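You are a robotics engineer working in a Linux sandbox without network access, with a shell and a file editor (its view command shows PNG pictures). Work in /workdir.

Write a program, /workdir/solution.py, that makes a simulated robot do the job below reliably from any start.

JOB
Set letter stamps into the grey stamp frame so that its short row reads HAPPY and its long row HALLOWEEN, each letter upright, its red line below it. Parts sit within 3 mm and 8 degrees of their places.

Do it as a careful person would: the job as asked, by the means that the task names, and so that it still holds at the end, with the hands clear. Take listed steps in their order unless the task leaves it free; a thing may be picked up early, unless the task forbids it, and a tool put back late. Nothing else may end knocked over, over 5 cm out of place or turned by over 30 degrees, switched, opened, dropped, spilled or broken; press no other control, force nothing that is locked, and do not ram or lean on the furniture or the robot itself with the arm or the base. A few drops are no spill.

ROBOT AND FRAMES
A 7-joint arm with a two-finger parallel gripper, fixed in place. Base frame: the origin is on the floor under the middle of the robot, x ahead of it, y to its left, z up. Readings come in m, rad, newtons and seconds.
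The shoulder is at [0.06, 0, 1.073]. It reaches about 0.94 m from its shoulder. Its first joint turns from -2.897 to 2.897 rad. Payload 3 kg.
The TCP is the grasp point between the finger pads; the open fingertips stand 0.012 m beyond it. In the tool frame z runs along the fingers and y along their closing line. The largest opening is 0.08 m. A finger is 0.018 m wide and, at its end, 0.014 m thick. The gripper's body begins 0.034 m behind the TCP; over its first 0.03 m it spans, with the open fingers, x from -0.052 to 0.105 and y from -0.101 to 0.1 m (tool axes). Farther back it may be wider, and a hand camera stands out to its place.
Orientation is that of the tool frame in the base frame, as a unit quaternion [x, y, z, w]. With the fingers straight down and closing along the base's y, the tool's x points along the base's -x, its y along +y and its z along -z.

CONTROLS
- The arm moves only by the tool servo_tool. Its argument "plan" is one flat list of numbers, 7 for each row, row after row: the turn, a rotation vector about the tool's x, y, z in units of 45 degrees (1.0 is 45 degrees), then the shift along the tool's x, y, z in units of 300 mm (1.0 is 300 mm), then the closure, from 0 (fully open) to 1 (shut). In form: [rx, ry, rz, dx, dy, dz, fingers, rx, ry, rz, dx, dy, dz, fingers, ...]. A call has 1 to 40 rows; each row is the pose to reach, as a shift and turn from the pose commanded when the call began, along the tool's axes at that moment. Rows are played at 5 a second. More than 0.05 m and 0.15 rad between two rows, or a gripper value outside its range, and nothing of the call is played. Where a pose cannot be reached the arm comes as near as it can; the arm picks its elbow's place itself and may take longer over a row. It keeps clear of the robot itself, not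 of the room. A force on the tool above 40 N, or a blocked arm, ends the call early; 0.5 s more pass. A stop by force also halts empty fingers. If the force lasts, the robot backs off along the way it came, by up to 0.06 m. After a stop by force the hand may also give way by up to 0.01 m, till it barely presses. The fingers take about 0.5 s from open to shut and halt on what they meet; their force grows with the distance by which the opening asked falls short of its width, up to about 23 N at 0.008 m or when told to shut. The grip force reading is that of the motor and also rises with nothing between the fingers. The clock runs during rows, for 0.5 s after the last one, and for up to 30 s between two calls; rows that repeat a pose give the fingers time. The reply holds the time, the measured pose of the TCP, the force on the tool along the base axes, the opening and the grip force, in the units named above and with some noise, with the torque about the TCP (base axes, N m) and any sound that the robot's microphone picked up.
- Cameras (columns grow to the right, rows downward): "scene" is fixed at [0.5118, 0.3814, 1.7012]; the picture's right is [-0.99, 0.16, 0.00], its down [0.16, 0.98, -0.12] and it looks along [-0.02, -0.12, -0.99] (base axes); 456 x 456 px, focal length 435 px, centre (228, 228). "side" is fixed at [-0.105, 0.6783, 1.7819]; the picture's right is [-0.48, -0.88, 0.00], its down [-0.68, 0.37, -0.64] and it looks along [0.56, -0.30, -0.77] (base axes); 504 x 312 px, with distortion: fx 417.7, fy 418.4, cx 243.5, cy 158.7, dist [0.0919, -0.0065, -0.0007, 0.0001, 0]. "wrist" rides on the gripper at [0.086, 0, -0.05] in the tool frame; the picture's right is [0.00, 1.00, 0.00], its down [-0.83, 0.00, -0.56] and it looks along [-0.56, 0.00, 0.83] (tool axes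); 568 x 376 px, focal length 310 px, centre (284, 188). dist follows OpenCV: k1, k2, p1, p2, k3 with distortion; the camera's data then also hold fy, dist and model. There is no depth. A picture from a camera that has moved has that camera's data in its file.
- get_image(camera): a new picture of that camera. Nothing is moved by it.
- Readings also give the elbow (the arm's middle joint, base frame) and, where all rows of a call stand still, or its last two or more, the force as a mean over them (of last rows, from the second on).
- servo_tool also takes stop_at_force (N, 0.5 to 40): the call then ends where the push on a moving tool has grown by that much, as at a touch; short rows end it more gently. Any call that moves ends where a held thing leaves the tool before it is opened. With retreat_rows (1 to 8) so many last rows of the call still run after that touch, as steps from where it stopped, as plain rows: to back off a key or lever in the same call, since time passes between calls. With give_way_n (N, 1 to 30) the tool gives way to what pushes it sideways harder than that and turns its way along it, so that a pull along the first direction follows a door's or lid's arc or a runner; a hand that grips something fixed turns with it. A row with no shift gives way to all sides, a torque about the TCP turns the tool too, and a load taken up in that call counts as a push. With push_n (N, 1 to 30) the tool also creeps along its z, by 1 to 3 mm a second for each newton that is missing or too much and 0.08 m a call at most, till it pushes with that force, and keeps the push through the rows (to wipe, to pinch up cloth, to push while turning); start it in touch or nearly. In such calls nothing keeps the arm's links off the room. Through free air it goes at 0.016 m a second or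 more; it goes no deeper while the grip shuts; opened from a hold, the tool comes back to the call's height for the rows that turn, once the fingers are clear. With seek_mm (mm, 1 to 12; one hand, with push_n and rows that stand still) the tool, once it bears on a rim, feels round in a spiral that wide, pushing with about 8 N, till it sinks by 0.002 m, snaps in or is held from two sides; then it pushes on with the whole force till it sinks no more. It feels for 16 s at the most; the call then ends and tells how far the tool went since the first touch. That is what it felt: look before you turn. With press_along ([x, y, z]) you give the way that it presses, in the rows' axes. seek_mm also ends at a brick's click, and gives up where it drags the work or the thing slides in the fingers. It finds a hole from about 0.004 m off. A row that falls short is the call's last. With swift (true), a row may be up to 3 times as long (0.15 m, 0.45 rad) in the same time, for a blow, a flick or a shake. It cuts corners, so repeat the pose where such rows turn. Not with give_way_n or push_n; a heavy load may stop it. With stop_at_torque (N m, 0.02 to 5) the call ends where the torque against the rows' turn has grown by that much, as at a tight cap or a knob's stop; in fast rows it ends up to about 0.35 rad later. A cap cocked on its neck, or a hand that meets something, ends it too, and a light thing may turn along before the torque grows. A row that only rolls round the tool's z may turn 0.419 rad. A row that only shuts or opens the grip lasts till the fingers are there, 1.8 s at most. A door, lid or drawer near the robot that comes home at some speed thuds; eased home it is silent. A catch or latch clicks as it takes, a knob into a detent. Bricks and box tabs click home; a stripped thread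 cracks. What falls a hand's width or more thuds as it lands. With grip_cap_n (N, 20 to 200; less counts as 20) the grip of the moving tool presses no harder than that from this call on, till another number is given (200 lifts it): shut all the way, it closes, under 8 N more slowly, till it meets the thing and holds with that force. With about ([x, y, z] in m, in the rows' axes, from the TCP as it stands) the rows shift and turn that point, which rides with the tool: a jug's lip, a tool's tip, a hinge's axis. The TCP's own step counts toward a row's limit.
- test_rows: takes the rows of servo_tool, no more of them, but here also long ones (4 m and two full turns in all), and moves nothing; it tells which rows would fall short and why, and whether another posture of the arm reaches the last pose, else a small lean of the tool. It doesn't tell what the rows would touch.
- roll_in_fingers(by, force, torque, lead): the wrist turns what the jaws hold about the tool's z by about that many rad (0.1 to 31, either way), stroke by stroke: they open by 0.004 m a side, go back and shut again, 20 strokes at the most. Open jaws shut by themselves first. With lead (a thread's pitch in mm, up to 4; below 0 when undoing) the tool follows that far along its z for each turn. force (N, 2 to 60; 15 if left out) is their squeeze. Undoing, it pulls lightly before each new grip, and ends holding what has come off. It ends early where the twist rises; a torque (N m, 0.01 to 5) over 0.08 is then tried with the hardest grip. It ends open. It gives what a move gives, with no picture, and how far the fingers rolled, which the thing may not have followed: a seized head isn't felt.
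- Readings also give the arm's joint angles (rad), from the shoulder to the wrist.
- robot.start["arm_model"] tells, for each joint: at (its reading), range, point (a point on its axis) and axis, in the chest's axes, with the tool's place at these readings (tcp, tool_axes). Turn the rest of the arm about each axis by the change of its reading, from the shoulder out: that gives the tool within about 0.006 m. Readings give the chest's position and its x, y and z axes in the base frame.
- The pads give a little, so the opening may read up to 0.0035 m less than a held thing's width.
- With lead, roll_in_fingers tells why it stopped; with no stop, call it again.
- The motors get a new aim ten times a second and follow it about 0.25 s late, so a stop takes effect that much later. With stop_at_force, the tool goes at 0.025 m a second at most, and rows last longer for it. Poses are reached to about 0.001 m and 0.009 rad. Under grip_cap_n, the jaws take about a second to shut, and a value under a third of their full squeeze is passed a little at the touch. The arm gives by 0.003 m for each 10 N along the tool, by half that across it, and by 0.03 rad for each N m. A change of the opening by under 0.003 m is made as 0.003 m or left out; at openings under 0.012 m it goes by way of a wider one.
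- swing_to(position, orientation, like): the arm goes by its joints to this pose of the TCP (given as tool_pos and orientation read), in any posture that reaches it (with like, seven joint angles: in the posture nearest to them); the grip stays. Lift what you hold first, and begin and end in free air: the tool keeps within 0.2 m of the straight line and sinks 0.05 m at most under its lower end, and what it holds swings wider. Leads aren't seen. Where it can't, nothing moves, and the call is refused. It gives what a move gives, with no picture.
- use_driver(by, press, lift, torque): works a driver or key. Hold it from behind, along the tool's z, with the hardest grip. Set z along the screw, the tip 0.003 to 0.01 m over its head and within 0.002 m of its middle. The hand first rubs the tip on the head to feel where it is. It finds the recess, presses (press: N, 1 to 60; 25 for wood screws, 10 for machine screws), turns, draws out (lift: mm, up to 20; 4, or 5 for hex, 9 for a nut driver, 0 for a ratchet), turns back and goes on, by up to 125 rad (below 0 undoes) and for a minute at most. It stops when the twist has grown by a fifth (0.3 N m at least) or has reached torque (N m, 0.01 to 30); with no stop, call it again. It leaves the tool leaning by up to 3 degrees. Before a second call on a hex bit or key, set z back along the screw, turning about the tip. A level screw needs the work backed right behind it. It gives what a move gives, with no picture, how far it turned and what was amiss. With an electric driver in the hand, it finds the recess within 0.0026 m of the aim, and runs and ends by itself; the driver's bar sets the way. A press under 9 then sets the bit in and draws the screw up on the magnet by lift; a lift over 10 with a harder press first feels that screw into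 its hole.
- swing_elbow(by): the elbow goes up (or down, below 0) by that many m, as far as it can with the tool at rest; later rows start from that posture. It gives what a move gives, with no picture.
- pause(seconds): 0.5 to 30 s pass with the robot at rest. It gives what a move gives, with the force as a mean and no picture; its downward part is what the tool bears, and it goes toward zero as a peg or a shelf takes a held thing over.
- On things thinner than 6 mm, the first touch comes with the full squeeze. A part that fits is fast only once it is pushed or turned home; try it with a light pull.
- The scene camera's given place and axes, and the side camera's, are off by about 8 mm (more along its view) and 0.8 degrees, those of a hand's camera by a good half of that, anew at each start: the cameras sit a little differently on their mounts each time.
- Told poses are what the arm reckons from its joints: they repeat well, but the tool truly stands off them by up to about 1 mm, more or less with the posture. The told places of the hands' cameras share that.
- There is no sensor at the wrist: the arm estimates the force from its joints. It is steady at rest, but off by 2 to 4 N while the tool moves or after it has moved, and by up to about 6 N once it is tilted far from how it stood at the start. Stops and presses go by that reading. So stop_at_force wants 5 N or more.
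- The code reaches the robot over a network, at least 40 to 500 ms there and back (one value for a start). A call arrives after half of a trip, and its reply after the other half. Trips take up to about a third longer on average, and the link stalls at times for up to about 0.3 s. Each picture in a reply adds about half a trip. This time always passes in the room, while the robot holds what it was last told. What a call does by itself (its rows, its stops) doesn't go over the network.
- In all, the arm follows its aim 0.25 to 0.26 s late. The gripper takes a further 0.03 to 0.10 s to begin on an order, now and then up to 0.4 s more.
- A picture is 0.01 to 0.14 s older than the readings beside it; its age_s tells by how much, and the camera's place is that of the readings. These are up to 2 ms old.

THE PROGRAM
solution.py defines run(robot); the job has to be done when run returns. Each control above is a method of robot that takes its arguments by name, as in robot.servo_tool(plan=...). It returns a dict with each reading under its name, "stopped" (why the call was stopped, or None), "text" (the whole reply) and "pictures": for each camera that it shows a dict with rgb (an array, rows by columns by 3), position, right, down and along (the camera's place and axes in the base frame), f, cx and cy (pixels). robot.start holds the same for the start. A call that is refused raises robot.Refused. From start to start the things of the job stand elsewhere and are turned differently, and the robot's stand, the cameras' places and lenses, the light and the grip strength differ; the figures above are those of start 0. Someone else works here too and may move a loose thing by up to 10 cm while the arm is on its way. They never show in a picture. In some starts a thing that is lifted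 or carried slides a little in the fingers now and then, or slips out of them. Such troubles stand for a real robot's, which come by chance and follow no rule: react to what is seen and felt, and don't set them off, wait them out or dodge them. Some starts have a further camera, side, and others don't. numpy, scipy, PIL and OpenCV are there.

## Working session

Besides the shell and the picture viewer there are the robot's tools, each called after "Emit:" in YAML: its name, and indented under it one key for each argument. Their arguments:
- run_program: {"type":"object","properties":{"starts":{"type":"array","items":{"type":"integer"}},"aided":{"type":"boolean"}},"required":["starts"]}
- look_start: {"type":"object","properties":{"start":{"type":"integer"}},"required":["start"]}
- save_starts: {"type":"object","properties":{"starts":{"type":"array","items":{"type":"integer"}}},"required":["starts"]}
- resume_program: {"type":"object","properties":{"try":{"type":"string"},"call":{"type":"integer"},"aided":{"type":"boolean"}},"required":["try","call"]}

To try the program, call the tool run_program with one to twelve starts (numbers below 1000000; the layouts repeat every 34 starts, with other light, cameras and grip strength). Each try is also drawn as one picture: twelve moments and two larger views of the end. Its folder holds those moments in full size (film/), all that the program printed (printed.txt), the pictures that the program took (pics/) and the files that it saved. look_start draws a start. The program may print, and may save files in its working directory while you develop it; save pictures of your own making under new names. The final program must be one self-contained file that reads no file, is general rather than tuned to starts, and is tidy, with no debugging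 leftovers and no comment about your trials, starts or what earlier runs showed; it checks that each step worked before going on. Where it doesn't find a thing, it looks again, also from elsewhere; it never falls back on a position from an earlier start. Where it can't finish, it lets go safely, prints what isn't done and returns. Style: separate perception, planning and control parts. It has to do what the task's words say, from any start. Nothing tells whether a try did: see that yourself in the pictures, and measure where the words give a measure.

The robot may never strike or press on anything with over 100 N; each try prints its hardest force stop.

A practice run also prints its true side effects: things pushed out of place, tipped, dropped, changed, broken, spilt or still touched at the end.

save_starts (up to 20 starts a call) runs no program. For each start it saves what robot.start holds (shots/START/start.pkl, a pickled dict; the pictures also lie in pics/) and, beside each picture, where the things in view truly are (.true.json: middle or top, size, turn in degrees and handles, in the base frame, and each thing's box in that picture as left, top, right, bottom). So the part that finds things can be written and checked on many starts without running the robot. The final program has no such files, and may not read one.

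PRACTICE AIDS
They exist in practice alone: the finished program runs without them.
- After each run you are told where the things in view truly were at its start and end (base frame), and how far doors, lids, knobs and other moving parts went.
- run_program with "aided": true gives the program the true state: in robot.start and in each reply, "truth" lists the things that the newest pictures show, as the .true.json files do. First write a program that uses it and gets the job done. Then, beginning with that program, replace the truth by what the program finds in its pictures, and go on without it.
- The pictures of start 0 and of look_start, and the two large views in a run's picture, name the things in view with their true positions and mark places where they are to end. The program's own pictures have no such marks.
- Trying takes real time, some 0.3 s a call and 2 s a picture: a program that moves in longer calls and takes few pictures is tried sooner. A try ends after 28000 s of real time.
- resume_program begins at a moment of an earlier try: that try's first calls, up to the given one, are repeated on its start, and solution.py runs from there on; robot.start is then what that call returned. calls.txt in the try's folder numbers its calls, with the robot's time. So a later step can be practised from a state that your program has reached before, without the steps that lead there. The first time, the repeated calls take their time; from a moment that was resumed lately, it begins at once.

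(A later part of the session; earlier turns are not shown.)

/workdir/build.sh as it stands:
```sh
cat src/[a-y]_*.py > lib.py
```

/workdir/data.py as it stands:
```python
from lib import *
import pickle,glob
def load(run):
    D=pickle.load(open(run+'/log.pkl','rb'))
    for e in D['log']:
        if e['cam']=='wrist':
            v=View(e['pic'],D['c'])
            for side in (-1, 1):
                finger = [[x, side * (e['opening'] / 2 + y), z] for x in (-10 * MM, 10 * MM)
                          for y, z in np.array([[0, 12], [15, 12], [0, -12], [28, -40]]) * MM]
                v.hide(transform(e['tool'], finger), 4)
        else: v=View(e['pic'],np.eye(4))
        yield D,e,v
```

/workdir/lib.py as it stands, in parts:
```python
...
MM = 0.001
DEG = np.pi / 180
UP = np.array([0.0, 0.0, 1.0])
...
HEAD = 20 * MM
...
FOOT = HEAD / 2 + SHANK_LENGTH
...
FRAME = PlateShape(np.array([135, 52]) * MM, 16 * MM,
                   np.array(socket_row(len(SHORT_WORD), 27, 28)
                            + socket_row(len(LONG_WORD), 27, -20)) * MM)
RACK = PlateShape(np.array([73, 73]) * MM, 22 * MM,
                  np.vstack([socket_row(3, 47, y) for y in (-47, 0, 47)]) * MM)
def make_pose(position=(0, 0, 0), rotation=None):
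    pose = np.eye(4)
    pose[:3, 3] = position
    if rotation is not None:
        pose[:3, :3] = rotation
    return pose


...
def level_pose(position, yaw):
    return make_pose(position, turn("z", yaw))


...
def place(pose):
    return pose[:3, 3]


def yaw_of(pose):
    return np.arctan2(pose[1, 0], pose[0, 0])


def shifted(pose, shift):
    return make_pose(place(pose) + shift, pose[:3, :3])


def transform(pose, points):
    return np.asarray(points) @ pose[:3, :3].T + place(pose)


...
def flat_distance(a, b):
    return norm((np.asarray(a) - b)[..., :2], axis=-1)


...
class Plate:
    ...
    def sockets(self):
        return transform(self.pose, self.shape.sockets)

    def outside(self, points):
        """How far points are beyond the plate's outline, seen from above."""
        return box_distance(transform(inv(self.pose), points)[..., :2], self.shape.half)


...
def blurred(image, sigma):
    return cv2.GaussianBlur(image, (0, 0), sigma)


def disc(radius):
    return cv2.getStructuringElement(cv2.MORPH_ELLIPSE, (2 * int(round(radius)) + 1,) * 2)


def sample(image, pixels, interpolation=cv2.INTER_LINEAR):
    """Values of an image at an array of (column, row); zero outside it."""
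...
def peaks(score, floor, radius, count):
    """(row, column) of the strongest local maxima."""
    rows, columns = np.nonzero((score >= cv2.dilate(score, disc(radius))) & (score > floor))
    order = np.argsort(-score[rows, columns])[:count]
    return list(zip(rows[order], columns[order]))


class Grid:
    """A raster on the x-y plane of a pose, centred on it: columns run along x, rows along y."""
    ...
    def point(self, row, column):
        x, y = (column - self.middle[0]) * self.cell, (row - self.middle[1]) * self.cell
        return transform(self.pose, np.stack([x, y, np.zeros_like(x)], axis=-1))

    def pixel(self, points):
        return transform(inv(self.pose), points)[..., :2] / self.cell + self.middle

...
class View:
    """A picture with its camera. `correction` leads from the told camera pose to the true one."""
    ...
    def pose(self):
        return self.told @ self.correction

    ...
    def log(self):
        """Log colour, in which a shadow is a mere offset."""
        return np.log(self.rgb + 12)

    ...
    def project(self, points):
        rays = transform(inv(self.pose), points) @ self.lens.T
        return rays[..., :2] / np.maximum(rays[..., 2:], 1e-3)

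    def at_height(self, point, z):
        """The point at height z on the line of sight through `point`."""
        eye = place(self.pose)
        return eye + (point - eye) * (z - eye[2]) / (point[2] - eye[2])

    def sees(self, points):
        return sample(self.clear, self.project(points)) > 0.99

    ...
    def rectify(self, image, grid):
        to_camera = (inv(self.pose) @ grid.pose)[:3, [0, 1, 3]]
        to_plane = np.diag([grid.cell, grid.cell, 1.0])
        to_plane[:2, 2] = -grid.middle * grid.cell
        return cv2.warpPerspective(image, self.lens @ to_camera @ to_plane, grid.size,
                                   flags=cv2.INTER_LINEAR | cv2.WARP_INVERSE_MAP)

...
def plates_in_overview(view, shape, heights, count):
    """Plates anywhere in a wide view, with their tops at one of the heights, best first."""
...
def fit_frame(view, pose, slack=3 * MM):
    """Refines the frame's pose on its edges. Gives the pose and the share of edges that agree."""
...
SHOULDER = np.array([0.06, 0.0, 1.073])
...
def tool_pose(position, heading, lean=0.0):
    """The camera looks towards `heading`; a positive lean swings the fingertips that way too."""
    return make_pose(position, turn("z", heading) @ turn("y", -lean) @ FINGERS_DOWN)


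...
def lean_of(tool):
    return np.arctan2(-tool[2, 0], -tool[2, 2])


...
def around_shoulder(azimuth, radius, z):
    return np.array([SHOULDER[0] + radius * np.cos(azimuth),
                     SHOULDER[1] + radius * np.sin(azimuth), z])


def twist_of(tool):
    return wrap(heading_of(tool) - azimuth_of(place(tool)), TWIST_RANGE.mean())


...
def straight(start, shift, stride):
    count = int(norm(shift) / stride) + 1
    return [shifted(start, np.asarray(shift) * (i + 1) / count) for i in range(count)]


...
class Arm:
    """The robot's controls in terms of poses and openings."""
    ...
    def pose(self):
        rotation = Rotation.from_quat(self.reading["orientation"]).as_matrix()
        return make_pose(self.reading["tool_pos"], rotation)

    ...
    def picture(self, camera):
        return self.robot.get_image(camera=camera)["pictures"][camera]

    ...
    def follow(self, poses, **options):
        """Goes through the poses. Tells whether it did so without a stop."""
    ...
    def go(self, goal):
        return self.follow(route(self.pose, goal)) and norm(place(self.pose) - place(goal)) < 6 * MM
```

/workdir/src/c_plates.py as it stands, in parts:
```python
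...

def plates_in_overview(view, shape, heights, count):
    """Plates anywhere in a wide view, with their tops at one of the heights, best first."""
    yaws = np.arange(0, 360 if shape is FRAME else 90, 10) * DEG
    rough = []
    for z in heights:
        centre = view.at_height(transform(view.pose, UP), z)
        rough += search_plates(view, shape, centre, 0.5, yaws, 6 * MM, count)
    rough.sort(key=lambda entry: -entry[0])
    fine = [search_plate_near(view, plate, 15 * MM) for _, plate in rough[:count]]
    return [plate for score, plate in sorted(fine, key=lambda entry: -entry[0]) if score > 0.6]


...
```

```bash
cd /workdir; cp solution.py collect_old.py; cat lib.py > solution.py; cat >> solution.py <<'EOF'
def run(robot):
    arm=Arm(robot)
    F=level_pose([0.5627,0.4543,0.756],-47*DEG)
    arm.go(tool_pose(around_shoulder(-10*DEG,.4,1.0),0))
    T=robot.get_image(camera='scene')['truth']
    fr=[t for t in T if t['name']=='stamp frame'][0]
    F=level_pose(fr['centre'][:2]+[.756],fr['yaw']*DEG)
    spot=transform(F,[.085,-.185,0]);spot[2]=.74
    arm.asked_opening=.02
    for lean in (0,30,45,55,-55,-68,-80):
        sp=spot if lean>=0 else transform(F,[.03,-.2,-.016])
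        hd=yaw_of(F) if lean>=0 else yaw_of(F)+50*DEG
        g=tool_pose(sp+UP*.11,hd,lean*DEG)
        ok=arm.go(g)
        arm.follow(straight(g,-UP*.11,.004),stop_at_force=5)
        print(lean,ok,round(arm.pose[2,3]-.74,4),round(lean_of(arm.pose)/DEG,1),arm.reading['force'],str(arm.reading['stopped'])[:40],np.round(arm.reading['joint angles'],2))
        arm.picture('scene')
        arm.follow(straight(arm.pose,UP*(.85-arm.pose[2,3]),.03))
    t=min([t for t in T if 'letter' in t['name']],key=lambda t:flat_distance(t['centre'],transform(F,[.182,-.16,0])))
    for k in range(4):
        g=tool_pose(t['centre'][:2]+[.770],(t['yaw']+90*k)*DEG)
        if 45*DEG<=twist_of(g)<135*DEG: break
    arm.asked_opening=.034
    arm.go(shifted(g,UP*.08));arm.follow(straight(arm.pose,place(g)-place(arm.pose),.01))
    arm.asked_opening=0;arm.follow([g,g,g]);arm.follow(straight(g,UP*.06,.02))
    print('open',arm.opening)
    for k,ax in ((11,0),(8,1)):
      for d in (3,-3,2.4,-2.4,2,-2,1.6,-1.6,1.2,-1.2,.8,-.8,.4,-.4,0):
        off=np.zeros(3);off[ax]=d*MM
        g=tool_pose(transform(F,FRAME.sockets[k]+off)+UP*.033,yaw_of(F)+np.pi)
        if d==3: arm.go(shifted(g,UP*.04))
        arm.go(g);arm.follow([g])
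        p0=(transform(inv(F),place(arm.pose))-FRAME.sockets[k])*1000
        arm.follow(straight(g,-UP*.011,.0015),stop_at_force=6)
        p1=(transform(inv(F),place(arm.pose))-FRAME.sockets[k])*1000
        print(ax,d,p0.round(1),p1.round(1),np.round(arm.reading['force'],0),bool(arm.reading['stopped']))
        if d in (2,1.2): arm.picture('wrist')
        arm.follow(straight(arm.pose,UP*(g[2,3]+.001-arm.pose[2,3]),.006))
      arm.follow(straight(arm.pose,UP*.04,.02))
      print([(t['centre'],t['yaw']) for t in robot.get_image(camera='wrist')['truth'] if 'frame' in t['name']],fr['centre'],fr['yaw'])
EOF
```

```text
(no output)
```

Emit:
run_program:
  starts: [7]
  aided: true

```text
start 7: the program ran to its end; ended at 219 s after 165 calls; force stops 1, the hardest at 40 N; side effects: letter h2 is still touched; picture: runs/008_start7/film.png
truly, at the start (base frame, m): stamp frame middle [0.562, 0.454, 0.748], turned -48.0 degrees; letter h stamp middle [0.455, 0.396, 0.757], turned -133.0 degrees; letter a stamp middle [0.3, 0.419, 0.757], turned -139.0 degrees; letter p stamp middle [0.446, 0.674, 0.757], turned -134.0 degrees; letter p stamp middle [0.699, 0.187, 0.764], turned -45.0 degrees; letter y stamp middle [0.236, 0.561, 0.757], turned -98.0 degrees; letter h stamp middle [0.569, 0.212, 0.757], turned 131.0 degrees; letter a stamp middle [0.811, 0.462, 0.757], turned -65.0 degrees; letter l stamp middle [0.257, 0.513, 0.757], turned -133.0 degrees; letter l stamp middle [0.732, 0.22, 0.764], turned -45.0 degrees; letter o stamp middle [0.359, 0.593, 0.764], turned -45.0 degrees; letter w stamp middle [0.414, 0.41, 0.757], turned 161.0 degrees; letter e stamp middle [0.509, 0.677, 0.757], turned -26.0 degrees; letter e stamp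 middle [0.636, 0.112, 0.757], turned -17.0 degrees; letter n stamp middle [0.699, 0.253, 0.764], turned 135.0 degrees; letter s stamp middle [0.665, 0.22, 0.764], turned -45.0 degrees
truly, at the end (base frame, m): stamp frame middle [0.56, 0.453, 0.748], turned -48.0 degrees; letter h stamp middle [0.455, 0.396, 0.757], turned -133.0 degrees; letter a stamp middle [0.3, 0.419, 0.757], turned -139.0 degrees; letter p stamp middle [0.446, 0.674, 0.757], turned -134.0 degrees; letter p stamp middle [0.699, 0.187, 0.764], turned -45.0 degrees; letter y stamp middle [0.236, 0.561, 0.757], turned -98.0 degrees; letter h stamp middle [0.528, 0.46, 0.817], turned 132.0 degrees; letter a stamp middle [0.811, 0.462, 0.757], turned -65.0 degrees; letter l stamp middle [0.257, 0.513, 0.757], turned -133.0 degrees; letter l stamp middle [0.732, 0.22, 0.764], turned -45.0 degrees; letter o stamp middle [0.359, 0.593, 0.764], turned -45.0 degrees; letter w stamp middle [0.414, 0.41, 0.757], turned 161.0 degrees; letter e stamp middle [0.509, 0.677, 0.757], turned -26.0 degrees; letter e stamp middle [0.636, 0.112, 0.757], turned -17.0 degrees; letter n stamp middle [0.699, 0.253, 0.764], turned 135.0 degrees; left stamp rack middle [0.359, 0.593, 0.751], turned -45.0 degrees
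0, -0.4] stopped in row 22: the force on the tool [ 1.87  1.03 -0.98  2.33  0.17  0.4   1.75]
55 True 0.0497 54.8 [-1.1, -0.5, -2.4] stopped in row 17: the force on the tool [ 2.03  1.22 -1.06  2.31  0.26  0.52  1.74]
-55 True 0.0167 -55.0 [0.9, -3.2, 1.4] stopped in row 26: the force on the tool [ 0.84  0.89 -0.36  1.7   0.62  1.59  0.1 ]
-68 True 0.0314 -68.1 [2.6, -2.9, -0.6] stopped in row 22: the force on the tool [ 0.73  1.   -0.31  1.51  0.61  1.87  0.13]
-80 True 0.0442 -80.1 [3.4, -2.5, -1.0] stopped in row 19: the force on the tool [ 0.65  1.13 -0.25  1.32  0.62  2.11  0.2 ]
open 0.0194
0 3 [ 3.6 -0.3 32.5] [ 2.8  0.1 29.4] [-0. -1. -0.] True
0 -3 [-3.   0.2 33.1] [-2.8  0.  29.4] [ 0. -1. -1.] True
0 2.4 [ 3.1  0.1 32.5] [ 1.  -0.1 22.5] [ 0.  2. -0.] False
0 -2.4 [-2.4  0.2 32.7] [-2.1  0.3 29.6] [-0. -1. -2.] True
0 2 [ 2.5  0.5 33.1] [ 1.5 -0.2 22.3] [-0.  2. -1.] False
0 -2 [-2.4 -0.9 32.9] [-2.4  0.7 29.5] [ 0. -2. -1.] True
0 1.6 [ 1.7 -0.3 32.3] [ 1.3  0.4 22.9] [ 1. -1. -1.] False
0 -1.6 [-1.3  0.1 32.6] [-1.4 -0.2 29.8] [-1. -1. -1.] True
0 1.2 [ 1.9 -0.4 33. ] [ 0.8  0.1 21.6] [-0. -1.  0.] False
0 -1.2 [-1.1  0.3 33. ] [-1.5 -0.3 29.5] [ 0. -1. -1.] True
0 0.8 [ 1.1 -0.1 32.7] [ 0.9  0.2 22.3] [-0. -1. -1.] False
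0 -0.8 [-1.4 -0.  32.9] [-0.9 -0.1 29.7] [ 0. -1.  0.] True
0 0.4 [-0.6  0.3 32.3] [ 0.9 -0.1 22. ] [ 1. -0. -1.] False
0 -0.4 [-0.2 -0.5 33.4] [ 0.8  0.5 21.4] [ 1. -3. -0.] False
0 0 [ 0.8  0.6 34.1] [ 0.2 -0.3 21.7] [ 1. -4. -1.] False
[([0.562, 0.453, 0.748], -48.0)] [0.562, 0.454, 0.748] -48.0
1 3 [ 0.5  2.7 33. ] [-0.4  3.1 29.6] [-0. -1. -1.] True
1 -3 [-0.4 -3.2 33.2] [ 0.5 -1.1 22.5] [ 2.  1. -0.] False
1 2.4 [-0.1  2.9 33.3] [ 0.2  2.3 29.5] [ 0. -1. -1.] True
1 -2.4 [ 0.2 -2.4 33.1] [ 0.4 -1.6 22.8] [2. 1. 0.] False
1 2 [ 0.5  1.3 33.1] [ 0.1  2.7 29.6] [-0. -0. -0.] True
1 -2 [ 0.8 -2.4 32.7] [ 0.2 -1.8 21.8] [ 0. -3. -0.] False
1 1.6 [-0.3  1.4 32.9] [ 0.5  2.2 29.7] [-1. -1. -0.] True
1 -1.6 [-0.5 -1.8 32.7] [ 0.4 -1.9 21.8] [-0. -1. -1.] False
1 1.2 [ 0.3  0.8 33.4] [ 0.3  1.  29.7] [-2.  0. -0.] True
1 -1.2 [-0.4 -1.1 33.7] [ 0.8 -1.8 21.3] [ 1. -1. -1.] False
1 0.8 [-0.   1.  32.1] [ 0.1  1.3 29.8] [-1. -2. -0.] True
1 -0.8 [-0.3 -0.8 33. ] [ 0.5 -1.4 21.3] [-2. -3. -0.] False
1 0.4 [-0.   0.7 33.3] [-0.6  0.2 29.5] [-0. -0. -1.] True
1 -0.4 [ 0.1 -1.2 34. ] [-0.1  0.2 29.4] [ 0. -0. -0.] True
1 0 [ 0.   0.  32.9] [ 0.2 -0.  29.5] [ 0. -1. -1.] True
[([0.56, 0.453, 0.748], -48.0)] [0.562, 0.454, 0.748] -48.0
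```

```bash
cd /workdir; head -8 runs/008_start7/printed.txt; grep -n -i "stop" runs/008_start7/calls.txt | cut -c1-260 | head -12; head -30 runs/008_start7/calls.txt | cut -c1-200
```

```text
0 True 0.0122 0.1 [-0.5, -1.4, 1.1] stopped in row 27: the force on the tool [ 0.59  0.52 -0.02  2.35  0.04  0.27  1.37]
30 True 0.015 29.8 [-1.1, -0.1, -0.6] stopped in row 26: the force on the tool [ 1.55  0.78 -0.78  2.35  0.02  0.28  1.73]
45 True 0.032 44.7 [-2.8, -1.0, -0.4] stopped in row 22: the force on the tool [ 1.87  1.03 -0.98  2.33  0.17  0.4   1.75]
55 True 0.0497 54.8 [-1.1, -0.5, -2.4] stopped in row 17: the force on the tool [ 2.03  1.22 -1.06  2.31  0.26  0.52  1.74]
-55 True 0.0167 -55.0 [0.9, -3.2, 1.4] stopped in row 26: the force on the tool [ 0.84  0.89 -0.36  1.7   0.62  1.59  0.1 ]
-68 True 0.0314 -68.1 [2.6, -2.9, -0.6] stopped in row 22: the force on the tool [ 0.73  1.   -0.31  1.51  0.61  1.87  0.13]
-80 True 0.0442 -80.1 [3.4, -2.5, -1.0] stopped in row 19: the force on the tool [ 0.65  1.13 -0.25  1.32  0.62  2.11  0.2 ]
open 0.0194
1 0.1 s get_image
2 2.8 s servo_tool
3 2.9 s get_image
4 5.8 s servo_tool
5 11.8 s servo_tool
6 12.0 s get_image
7 13.6 s servo_tool
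8 15.9 s servo_tool
9 21.6 s servo_tool
10 21.7 s get_image
11 23.9 s servo_tool
12 25.1 s servo_tool
13 30.1 s servo_tool
14 30.2 s get_image
15 31.4 s servo_tool
16 33.2 s servo_tool
17 37.2 s servo_tool
18 37.3 s get_image
19 38.6 s servo_tool
20 42.4 s servo_tool
21 48.1 s servo_tool
22 48.2 s get_image
23 49.7 s servo_tool
24 50.7 s servo_tool
25 55.7 s servo_tool
26 55.8 s get_image
27 57.0 s servo_tool
28 58.0 s servo_tool
29 62.4 s servo_tool
30 62.5 s get_image
```

View /workdir/runs/008_start7/film.png

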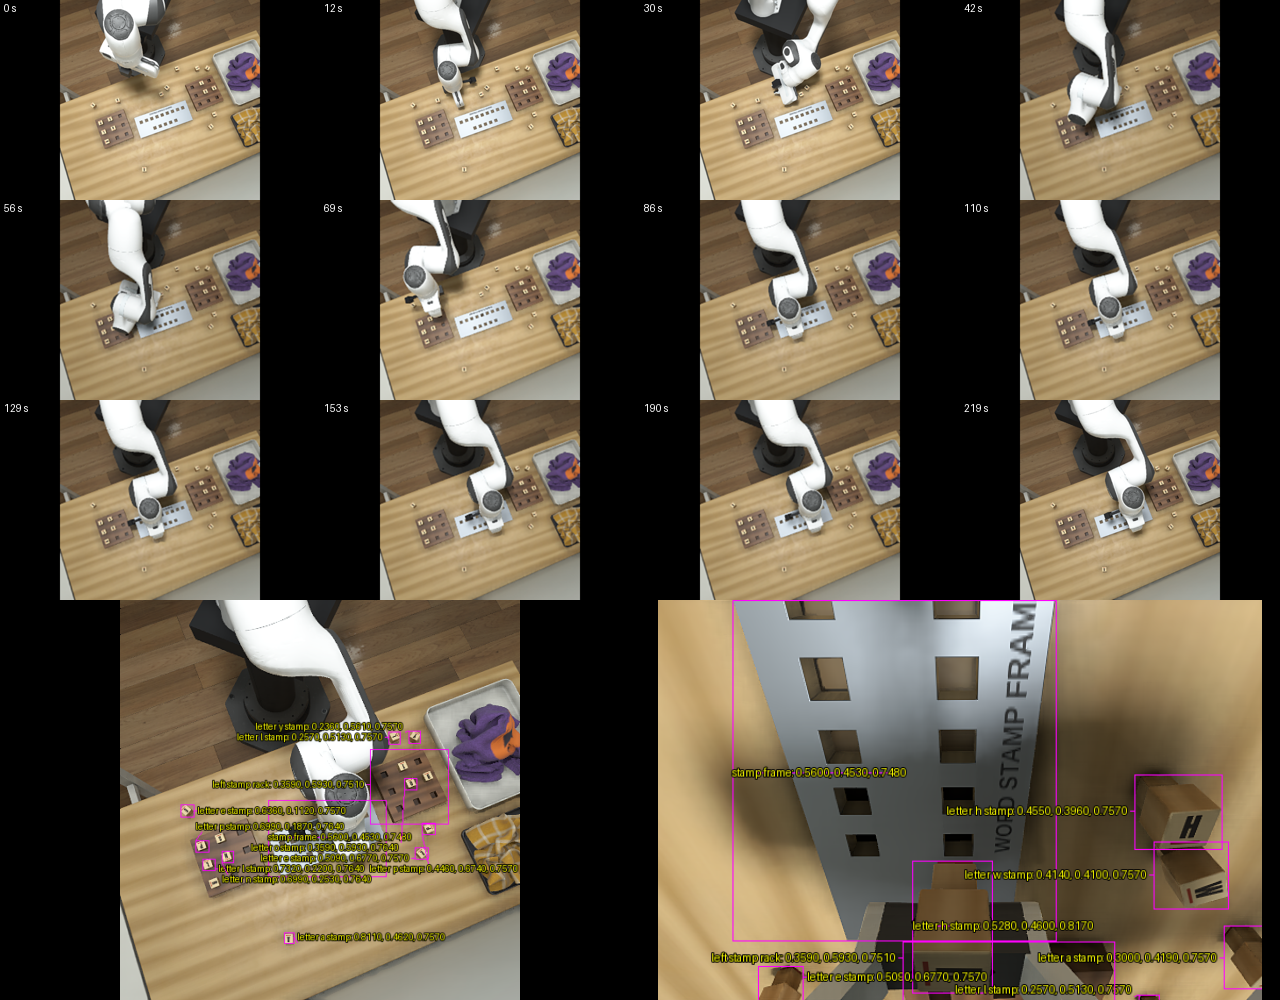

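```bash
cd /workdir; cat > t8.py <<'EOF'
from data import *
D=next(load('runs/007_start22'))[0];F=D['frame']
old=pickle.load(open('runs/006_start22/log.pkl','rb'))
V=[View(r['pictures']['wrist'],D['c']) for r in old if 'wrist' in r['pictures']]
for v in V: v.clear[280:]=0
V+=[v for D,e,v in load('runs/007_start22') if e['cam']=='wrist']
hs=np.arange(0,.16,.004);C=[]
G=[np.ascontiguousarray(blurred(v.log,1.2)-blurred(v.log,8).mean(axis=2,keepdims=True)) for v in V]
for h in hs:
    g=Grid(F@make_pose([-.45,.05,h-.016]),[.2,.3],.002)
    I=np.array([v.rectify(a,g) for v,a in zip(V,G)]);W=np.array([v.sees(g.points) for v in V])[...,None]
    n=W.sum(0)+1e-3;m=(I*W).sum(0)/n
    C.append(blurred(((np.abs(I-m)*W).sum(0)/np.maximum(n-1,.01)+.1/n).sum(2).astype(np.float32),2.5))
H=hs[np.argmin(C,axis=0)]
g=Grid(F@make_pose([-.45,.05,.03]),[.2,.3],.002)
sv=[v for D,e,v in load('runs/007_start22') if e['cam']=='scene'][-1]
im=np.hstack([sv.rectify(sv.rgb,g)[...,::-1].astype(np.uint8),cv2.applyColorMap((H/.16*255).astype(np.uint8),cv2.COLORMAP_JET)])
cv2.imwrite('v/a.png',cv2.resize(im[::-1],None,fx=2.5,fy=2.5))
np.set_printoptions(linewidth=200)
print((H[::-1][::12,30:160:6]*1000).astype(int))
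EOF
python3 t8.py
```

```text
[[  0   0   0   0   0   0   0   0   0   0   0   0   0   0   0   0  12  12  28  28  16  76]
 [  0   0   0   0   0   0   0   0   0   0   0   0   0   0   0   0   0  16  24  24  28  28]
 [  0   0   0   0   0   0   0   0   0   0   0   4   8   0   4   4   8   0  16  28  36  32]
 [  0   0   0   0   0   0   0   0   0   0   0   8  16  24   0   0  16  20   0   4  32  44]
 [  0   0   0   0   0   0   0   0   0   0   0   8  20  28  12   8  16  28  36  28  36  36]
 [ 32  40   0   0   0   0   0   0   0   0   0   0   8  28  40  52  28  32  36  36  36  32]
 [ 36  36  36  40   0   4   4   0   0   0   0   0   4   8   8  20  60  44  48  52  12  12]
 [ 36  36  40  40  44  44  48  48   4  12  16   8  12  20  28  36  36  40   4   8   8  12]
 [ 36  36  40  40  44  44  48  48  52  48  48  16  24  32  28  20  12  12  16  20   8   8]
 [ 36  36  40  40  44  16  20  28  52  56  44  12  52  60  72  72  28  48  48  32  32  24]
 [  0  20  24  24  28  28  32  32  60   8   0   0   0   0   0   0  96 100   4   8   0   0]
 [  8  12  32  16  16  16  20  24   0   0   4   4   0   0   0  12  12  24  40   0   0   0]
 [ 32  16  20  32  36  40  44  28  48   4   8  12   8  12  16   4  20  24  52  16  28   8]
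 [ 36  36  20  24  28  36  44  52  60  68  80  44  48   8   8   8  12  16  40  20  28   8]
 [ 28  32  40  40  44   0   4  24   0  12  28  32  36  36  28  12  16  20  40  16  28  20]
 [ 36  32  40   0   0   4   8  16   0  60  68  72  60  60  40  36 104 108  72  88  24  20]
 [ 16  16  40  44  52  56  56  56  60   0  20  24  44  68  72  76  36 140 144  12   0   4]
 [ 36  36  40  40  44   4  48  56  60  68  80  84  68  84  44  48  48  48   0   8   0   8]
 [  4  12  20  12  16  20  24  24   0   0  24   0   0  12  32  36  16  16  20  44  24  12]
 [  0   0   0   0   8  44  44  44  48  52  16   0   0   8  16   8  12  16  20  20  28   4]
 [ 24  24  24  24  24  24  24  28  32  48  56   0   0   4   8   8  12  16  20  20  24   8]
 [  8   8  12  12   0  32  32  36  36  44  56  56   0   0   8  12  16  20  40  12   4   8]
 [ 20  20  24  36  36  40   8  12  36  36  36  36   4   8  12  12  12  40   4 104  24  12]
 [ 20  20  20  20  20  20   8  20  20  20  20   0   0   4   8  12  12  64  68  80   4   8]
 [  4   4  40  40  44   0   0   8  12  20  32   0   0  40  44  60  44  52  60   0   0   0]
 [ 36  36  36  44  44   0   0   4  16  16  16  16  16  16  48  20  32  44   0   0  36  40]]
```

View /workdir/v/a.png

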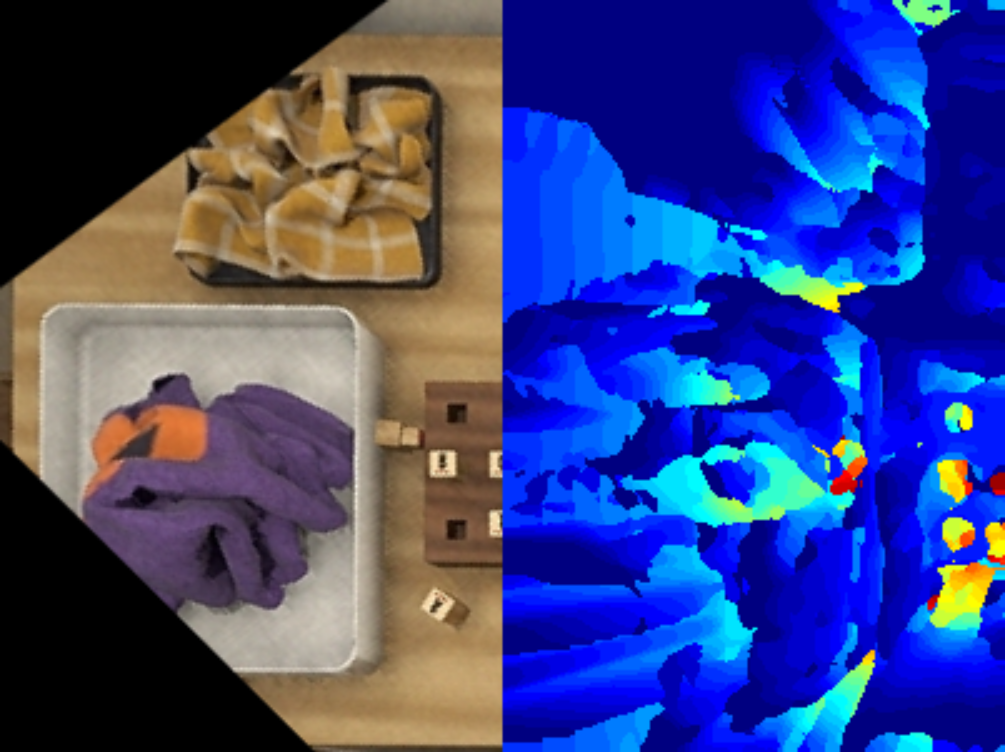

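```bash
cd /workdir; cat > t8.py <<'EOF'
from data import *
D=next(load('runs/007_start22'))[0];F=D['frame']
old=pickle.load(open('runs/006_start22/log.pkl','rb'))
V=[View(r['pictures']['wrist'],D['c']) for r in old if 'wrist' in r['pictures']]
obs=[(0,(375,241)),(1,(277,261)),(2,(166,219)),(3,(102,98)),(4,(369,170)),(5,(336,302))]
r=least_squares(lambda p:np.concatenate([V[i].project(p)-q for i,q in obs]),transform(F,[-.38,.1,.03]))
print(transform(inv(F),r.x)+[0,0,.016],r.fun.round())
ims=[]
for h in (.045,.055,.065):
    g=Grid(F@make_pose([-.38,.03,h-.016]),[.07,.11],.0005)
    ims.append(np.mean([V[i].rectify(V[i].rgb,g) for i in (0,1,2,3,5)],axis=0))
cv2.imwrite('v/a.png',np.hstack(ims)[::-1,:,::-1]*1.4)
EOF
python3 t8.py
cat > src/f_overview.py <<'EOF'
# ======================================================================================
# Perception: the whole table, from the scene camera
# ======================================================================================

CLUTTER_HEIGHTS = (58 * MM, 95 * MM)    # assumed for unknown things, at their rims and within


def depth_inside(mask, grid):
    """For each cell, the distance to the nearest one that is not in the mask."""
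    return cv2.distanceTransform(mask.astype(np.uint8), cv2.DIST_L2, 5) * grid.cell


class Overview:
    """What a wide view tells about the table round the frame, on a grid at the table's height."""

    def __init__(self, view, frame, grid):
        self.view, self.grid = view, grid
        colour = blurred(view.rectify(view.log, grid), 0.7)
        self.seen = view.rectify(view.clear, grid) > 0.99
        ring = self.seen & (np.abs(frame.outside(grid.points) - 45 * MM) < 30 * MM)
        tint = blurred(colour - colour.mean(axis=2, keepdims=True), 1.0)
        self.off_colour = norm(tint - np.median(tint[ring], axis=0), axis=2)
        light = np.clip(colour.mean(axis=2) * 70 - 150, 0, 255).astype(np.uint8)
        self.pattern = blurred(cv2.absdiff(light, cv2.medianBlur(light, 23)) / 70, 1.5)
        plain = self.seen & (self.off_colour < 0.17) & (self.pattern < 0.075)
        regions = ndimage.label(depth_inside(plain, grid) > 3 * MM)[0]
        shares = np.bincount(regions[ring], minlength=regions.max() + 1) / ring.sum()
        self.bare = depth_inside((shares[regions] < 0.05) | (regions == 0), grid) < 3 * MM
        self.plain = plain
EOF
sh build.sh; cat > t9.py <<'EOF'
from data import *
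import sys,json
ims=[]
def items():
    if sys.argv[1]=='p':
        for run in sorted(glob.glob('runs/007*')):
            yield [v for D,e,v in load(run) if e['cam']=='scene'][-1]
    for s in sys.argv[2:]:
        yield View(pickle.load(open(f'shots/{s}/start.pkl','rb'))['pictures']['scene'],np.eye(4))
for v in items():
    P=plates_in_overview(v,FRAME,np.arange(.6,.95,.08),3)
    p,sh=fit_frame(v,P[0].pose,.012);p,sh=fit_frame(v,p,.012)
    g=Grid(shifted(p,-UP*.016),[.7,.46],.002)
    o=Overview(v,Plate(FRAME,p),g)
    a=v.rectify(v.rgb,g)
    b=np.dstack([o.off_colour>.17,o.pattern>.075,o.bare*.5])*255
    ims.append(cv2.resize(np.hstack([a,b])[::-1,:,::-1].astype(np.uint8),None,fx=.66,fy=.66,interpolation=cv2.INTER_AREA))
cv2.imwrite('v/b.png',np.vstack([np.hstack(ims[i:i+2]) for i in range(0,len(ims),2)]))
EOF
python3 t9.py p 15 20 3 9
```

```text
[-0.3595373   0.08652211  0.03775526] [ 1.  0. -5.  0. -2. -5.  4.  3.  2. 12.  0. -3.][ WARN:0@0.344] global loadsave.cpp:1063 imwrite_ Unsupported depth image for selected encoder is fallbacked to CV_8U.
```

View /workdir/v/a.png

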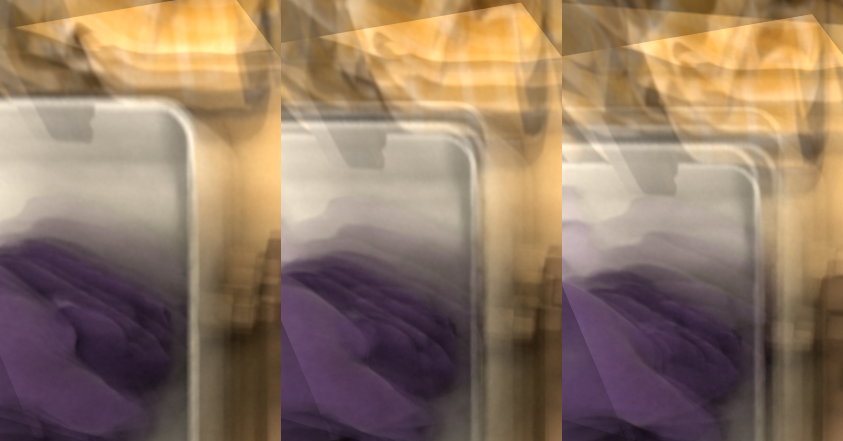

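View /workdir/v/b.png

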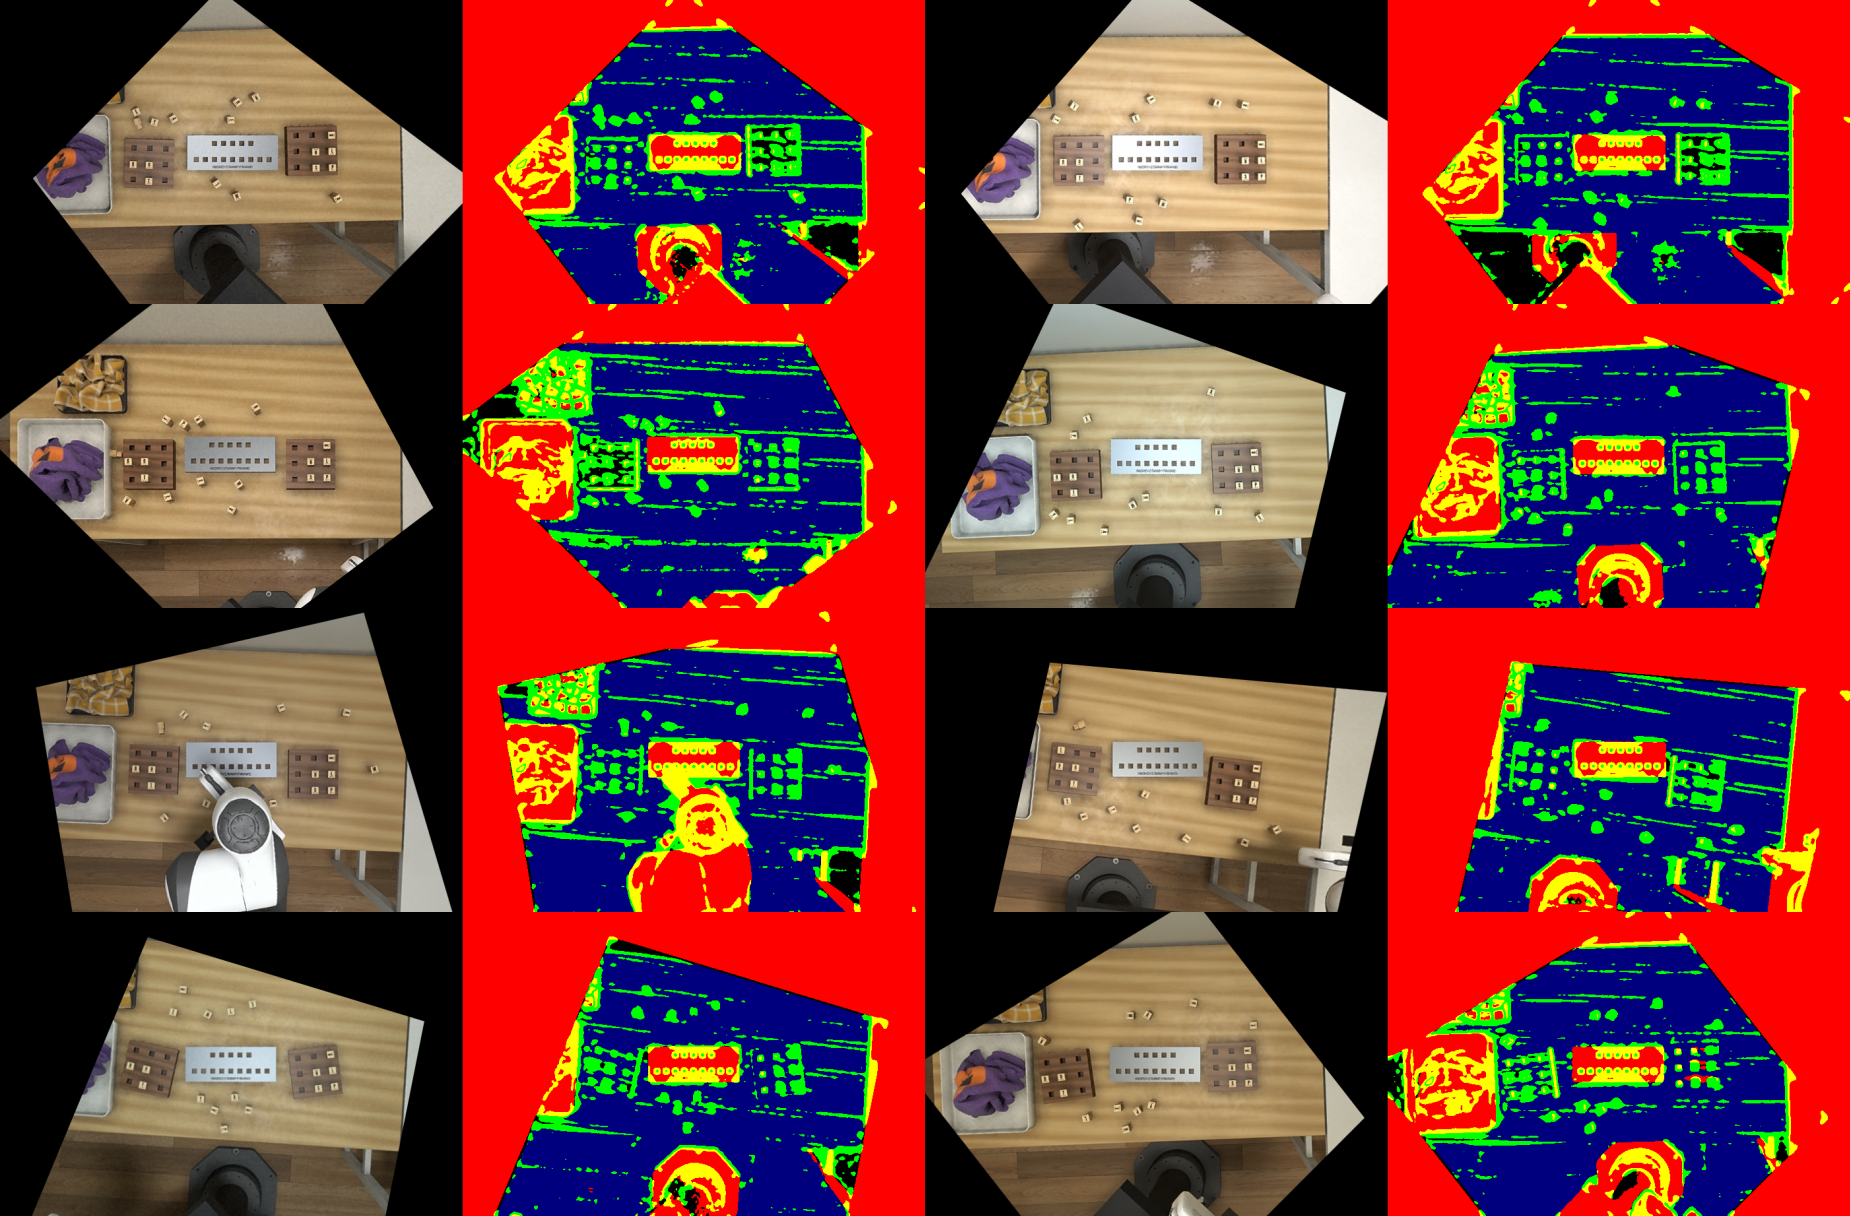

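```bash
cd /workdir; cat > src/f_overview.py <<'EOF'
# ======================================================================================
# Perception: the whole table, from the scene camera
# ======================================================================================

CLUTTER_HEIGHTS = (50 * MM, 85 * MM)    # assumed for unknown things, at their rims and within


class Overview:
    """What a wide view tells about the table that the frame lies on."""

    def __init__(self, view, frame):
        self.view, self.frame = view, frame
        self.grid = Grid(shifted(frame.pose, -UP * FRAME.height), (0.75, 0.55), 2 * MM)
        beside_frame = np.abs(frame.outside(self.grid.points) - 45 * MM) < 30 * MM
        wood = np.median(view.rectify(view.log, self.grid)[beside_frame], axis=0)
        difference = blurred(view.log, 0.7) - wood
        light = difference.mean(axis=2)
        self.wooden = (norm(difference - light[..., None], axis=2) < 0.16) * view.clear
        self.like_table = self.wooden * (light > -0.36)
        regions = ndimage.label(self.depth_in(self.flat(self.like_table) > 0.5) > 5 * MM)[0]
        shares = np.bincount(regions[beside_frame], minlength=regions.max() + 1)
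        main = (shares[regions] > 0.05 * beside_frame.sum()) & (regions > 0)
        self.bare = self.depth_in(~main) <= 5 * MM

    def flat(self, image, height=0.0):
        """The image on the grid, for what is at that height over the table."""
        lifted = Grid(shifted(self.grid.pose, UP * height), self.grid.middle * self.grid.cell,
                      self.grid.cell)
        return self.view.rectify(image, lifted)

    def depth_in(self, mask):
        """For each cell, the distance to the nearest one that is not in the mask."""
        return cv2.distanceTransform(mask.astype(np.uint8), cv2.DIST_L2, 5) * self.grid.cell

    @cached_property
    def racks(self):
        found = plates_in_overview(self.view, RACK, [self.grid.pose[2, 3] + RACK.height], 5, 0.48)
        return [rack for rack in found
                if self.view.rectify(self.wooden, Grid(rack.pose, RACK.half, 5 * MM)).mean() > 0.5
                and sample(self.from_front, self.grid.pixel(rack.sockets)).min() > 0
                and self.frame.outside(rack.sockets).min() > 0]

    @cached_property
    def from_front(self):
        """How far each cell is behind the table's edge that faces the robot."""
        hull = cv2.convexHull(cv2.findNonZero(self.bare.astype(np.uint8)))
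        corners = self.grid.point(*cv2.approxPolyDP(hull, 4, True)[:, 0, ::-1].T)
        inward = np.cross(UP, np.roll(corners, -1, axis=0) - corners)
        front = np.argmax(((corners - SHOULDER) * inward).sum(axis=1))
        distance = (self.grid.points - corners[front]) @ inward[front] / norm(inward[front])
        return distance.astype(np.float32)

    @cached_property
    def from_plates(self):
        return np.min([plate.outside(self.grid.points) for plate in [self.frame, *self.racks]], 0)

    @cached_property
    def clutter(self):
        """Assumed heights of all that is too bulky for a stamp and not a plate, or is unseen."""
        other = (self.from_front > 8 * MM) & (self.from_plates > 12 * MM) & ~self.bare
        other &= ndimage.binary_fill_holes(self.flat(self.like_table, CLUTTER_HEIGHTS[0]) < 0.5)
        other &= self.depth_in(self.depth_in(other) < 25 * MM) < 35 * MM
        heights = np.interp(self.depth_in(other), (15 * MM, 60 * MM), CLUTTER_HEIGHTS)
        return (heights * other).astype(np.float32)

    @cached_property
    def leads(self):
        """Places of small things on the table, the most distinct first."""
        corners = cv2.cornerMinEigenVal(blurred(self.flat(self.view.log[..., 1], FOOT), 0.8), 5)
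        distinct = np.sqrt(blurred(np.maximum(corners, 0), 2.5))
        distinct *= (self.from_front > 0) & (self.from_plates > 5 * MM) & (self.clutter == 0)
        self.distinct = distinct
        return [self.grid.point(*peak) for peak in peaks(distinct, 0.012, 9, 40)]


EOF
python3 - <<'EOF'
import re
s=open('/workdir/src/c_plates.py').read()
s=s.replace("def plates_in_overview(view, shape, heights, count):","def plates_in_overview(view, shape, heights, count, least_score):")
s=s.replace("""    return [plate for score, plate in sorted(fine, key=lambda entry: -entry[0]) if score > 0.6]""","""    fine.sort(key=lambda entry: -entry[0])
    return [plate for score, plate in fine if score > least_score]""")
open('/workdir/src/c_plates.py','w').write(s)
EOF
sh build.sh; cat > t9.py <<'EOF'
from data import *
import sys,json,time
ims=[]
def items():
    if sys.argv[1]=='p':
        for run in sorted(glob.glob('runs/007*')):
            yield [v for D,e,v in load(run) if e['cam']=='scene'][-1]
    for s in sys.argv[2:]:
        yield View(pickle.load(open(f'shots/{s}/start.pkl','rb'))['pictures']['scene'],np.eye(4))
for v in items():
    P=plates_in_overview(v,FRAME,np.arange(.6,.95,.08),3,.6)
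    p,sh=fit_frame(v,P[0].pose,.012);p,sh=fit_frame(v,p,.012);t0=time.time()
    o=Overview(v,Plate(FRAME,p));g=o.grid
    a=o.flat(v.rgb,.02).astype(np.uint8)
    for m,c in ((o.bare,(0,0,255)),(o.clutter>0,(255,0,0)),(o.from_front>0,(0,255,255)),(o.from_plates>0,(255,0,255))):
        cv2.drawContours(a,cv2.findContours(m.astype(np.uint8),cv2.RETR_LIST,1)[0],-1,c,1)
    for q in o.leads:
        x,y=g.pixel(q).round().astype(int);cv2.circle(a,(x,y),10,(0,255,0),1);cv2.putText(a,'%d'%(o.distinct[y,x]*1000),(x+10,y),0,.45,(255,255,255),1,cv2.LINE_AA,True)
    ims.append(a[::-1,:,::-1][60:460,60:680]);print(time.time()-t0)
cv2.imwrite('v/b.png',np.vstack([np.hstack(ims[i:i+3]) for i in range(0,len(ims),3)]))
EOF
python3 t9.py p 15 20 3 9 18
```

```text
0.8723070621490479
0.7703342437744141
0.8007955551147461
0.9333236217498779
0.9139523506164551
0.9632179737091064
0.8251798152923584
0.948289155960083
0.8978030681610107
```

View /workdir/v/b.png

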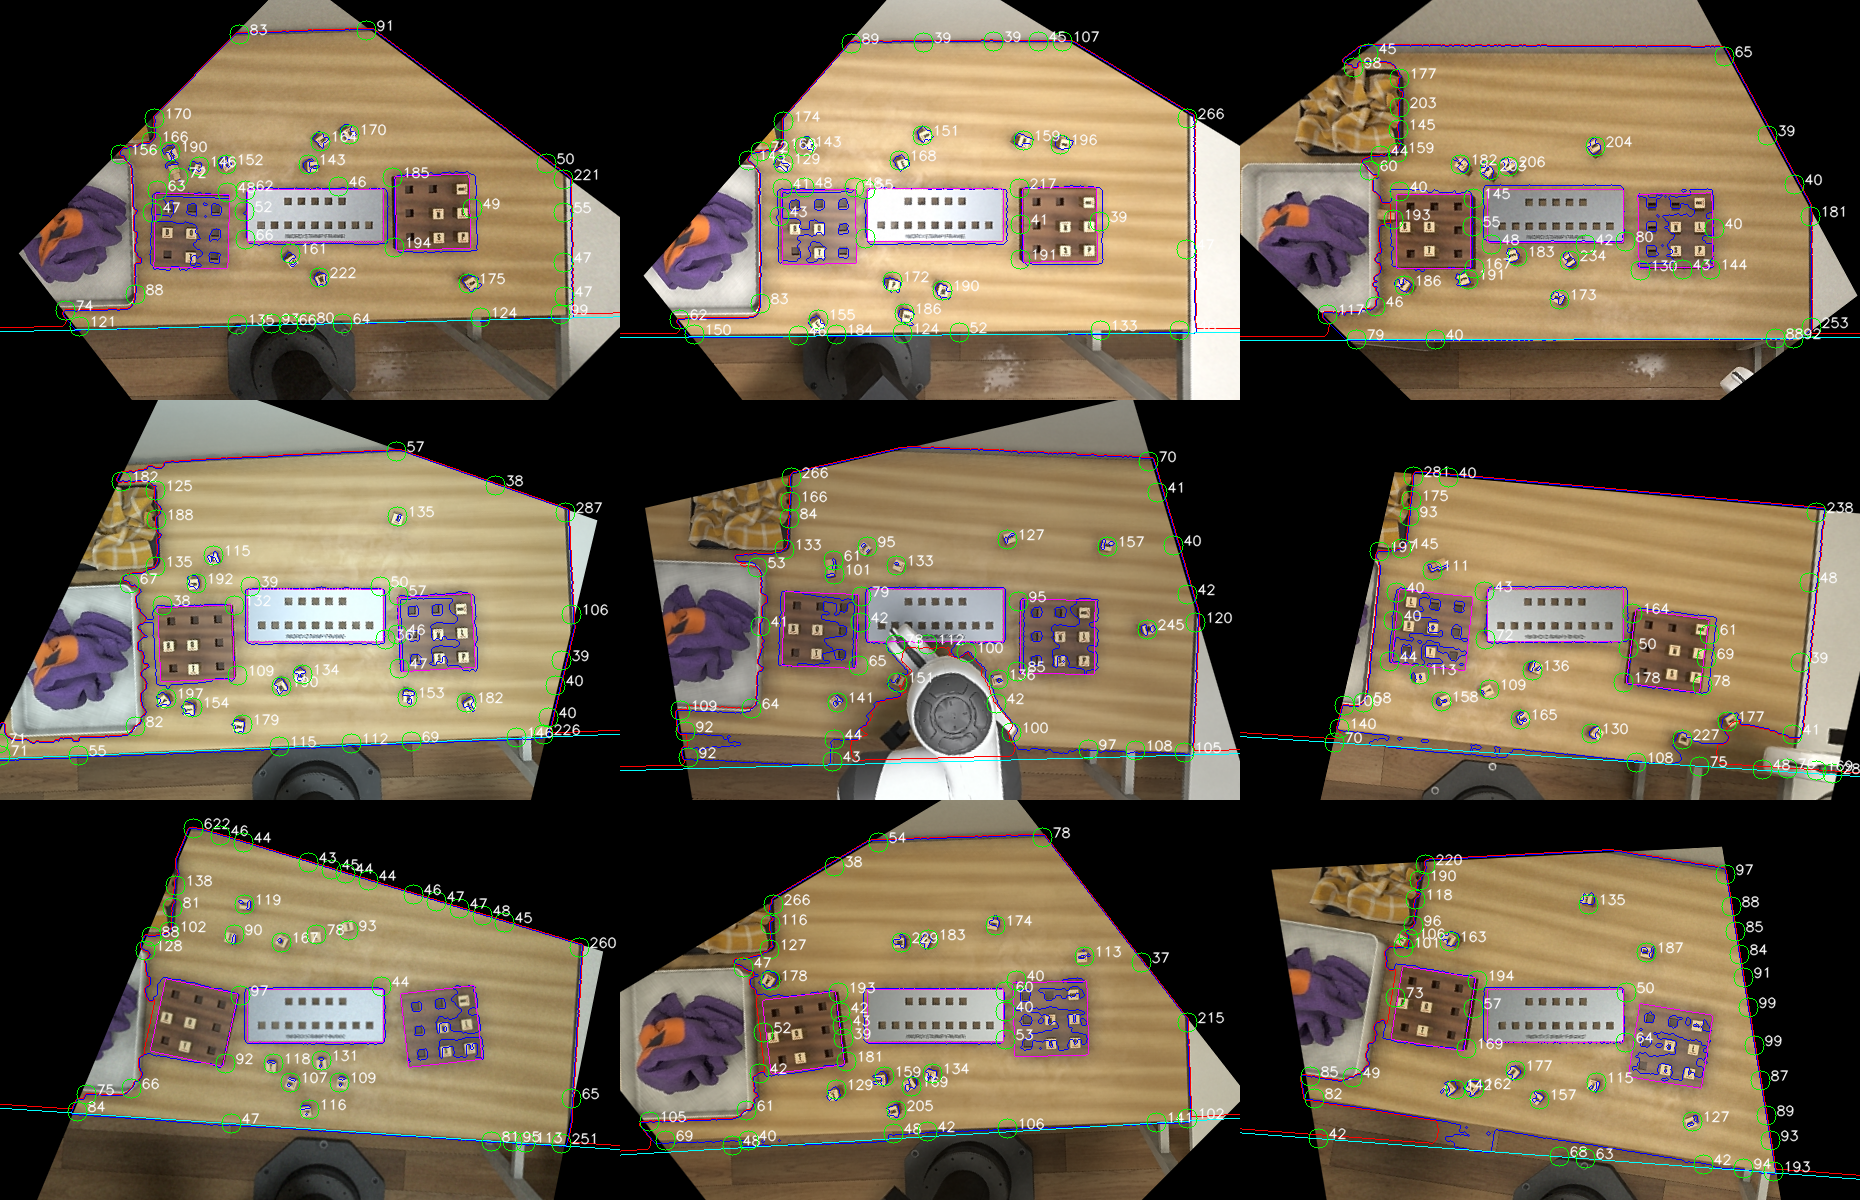

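```bash
cd /workdir; python3 - <<'EOF'
s=open('/workdir/src/f_overview.py').read()
s=s.replace("""        self.like_table = self.wooden * (light > -0.36)
""","""        even = cv2.morphologyEx(light, cv2.MORPH_GRADIENT, disc(1)) < 0.11
        self.like_table = self.wooden * even * (light > -0.45)
""")
a=s.index("        corners = cv2.cornerMin")
s=s[:a]+'''        small = ~self.bare & (self.from_front > 8 * MM) & (self.from_plates > 10 * MM)
        small &= self.depth_in(self.clutter == 0) > 8 * MM
        size = blurred(self.depth_in(small), 2)
        self.distinct = size*10
        return [self.view.at_height(self.grid.point(*peak), self.grid.pose[2, 3] + HEAD)
                for peak in peaks(size, 4 * MM, 10, 40)]


'''
open('/workdir/src/f_overview.py','w').write(s)
EOF
sh build.sh; python3 t9.py p 15 20 3 9 18 >/dev/null
```

```text
(no output)
```

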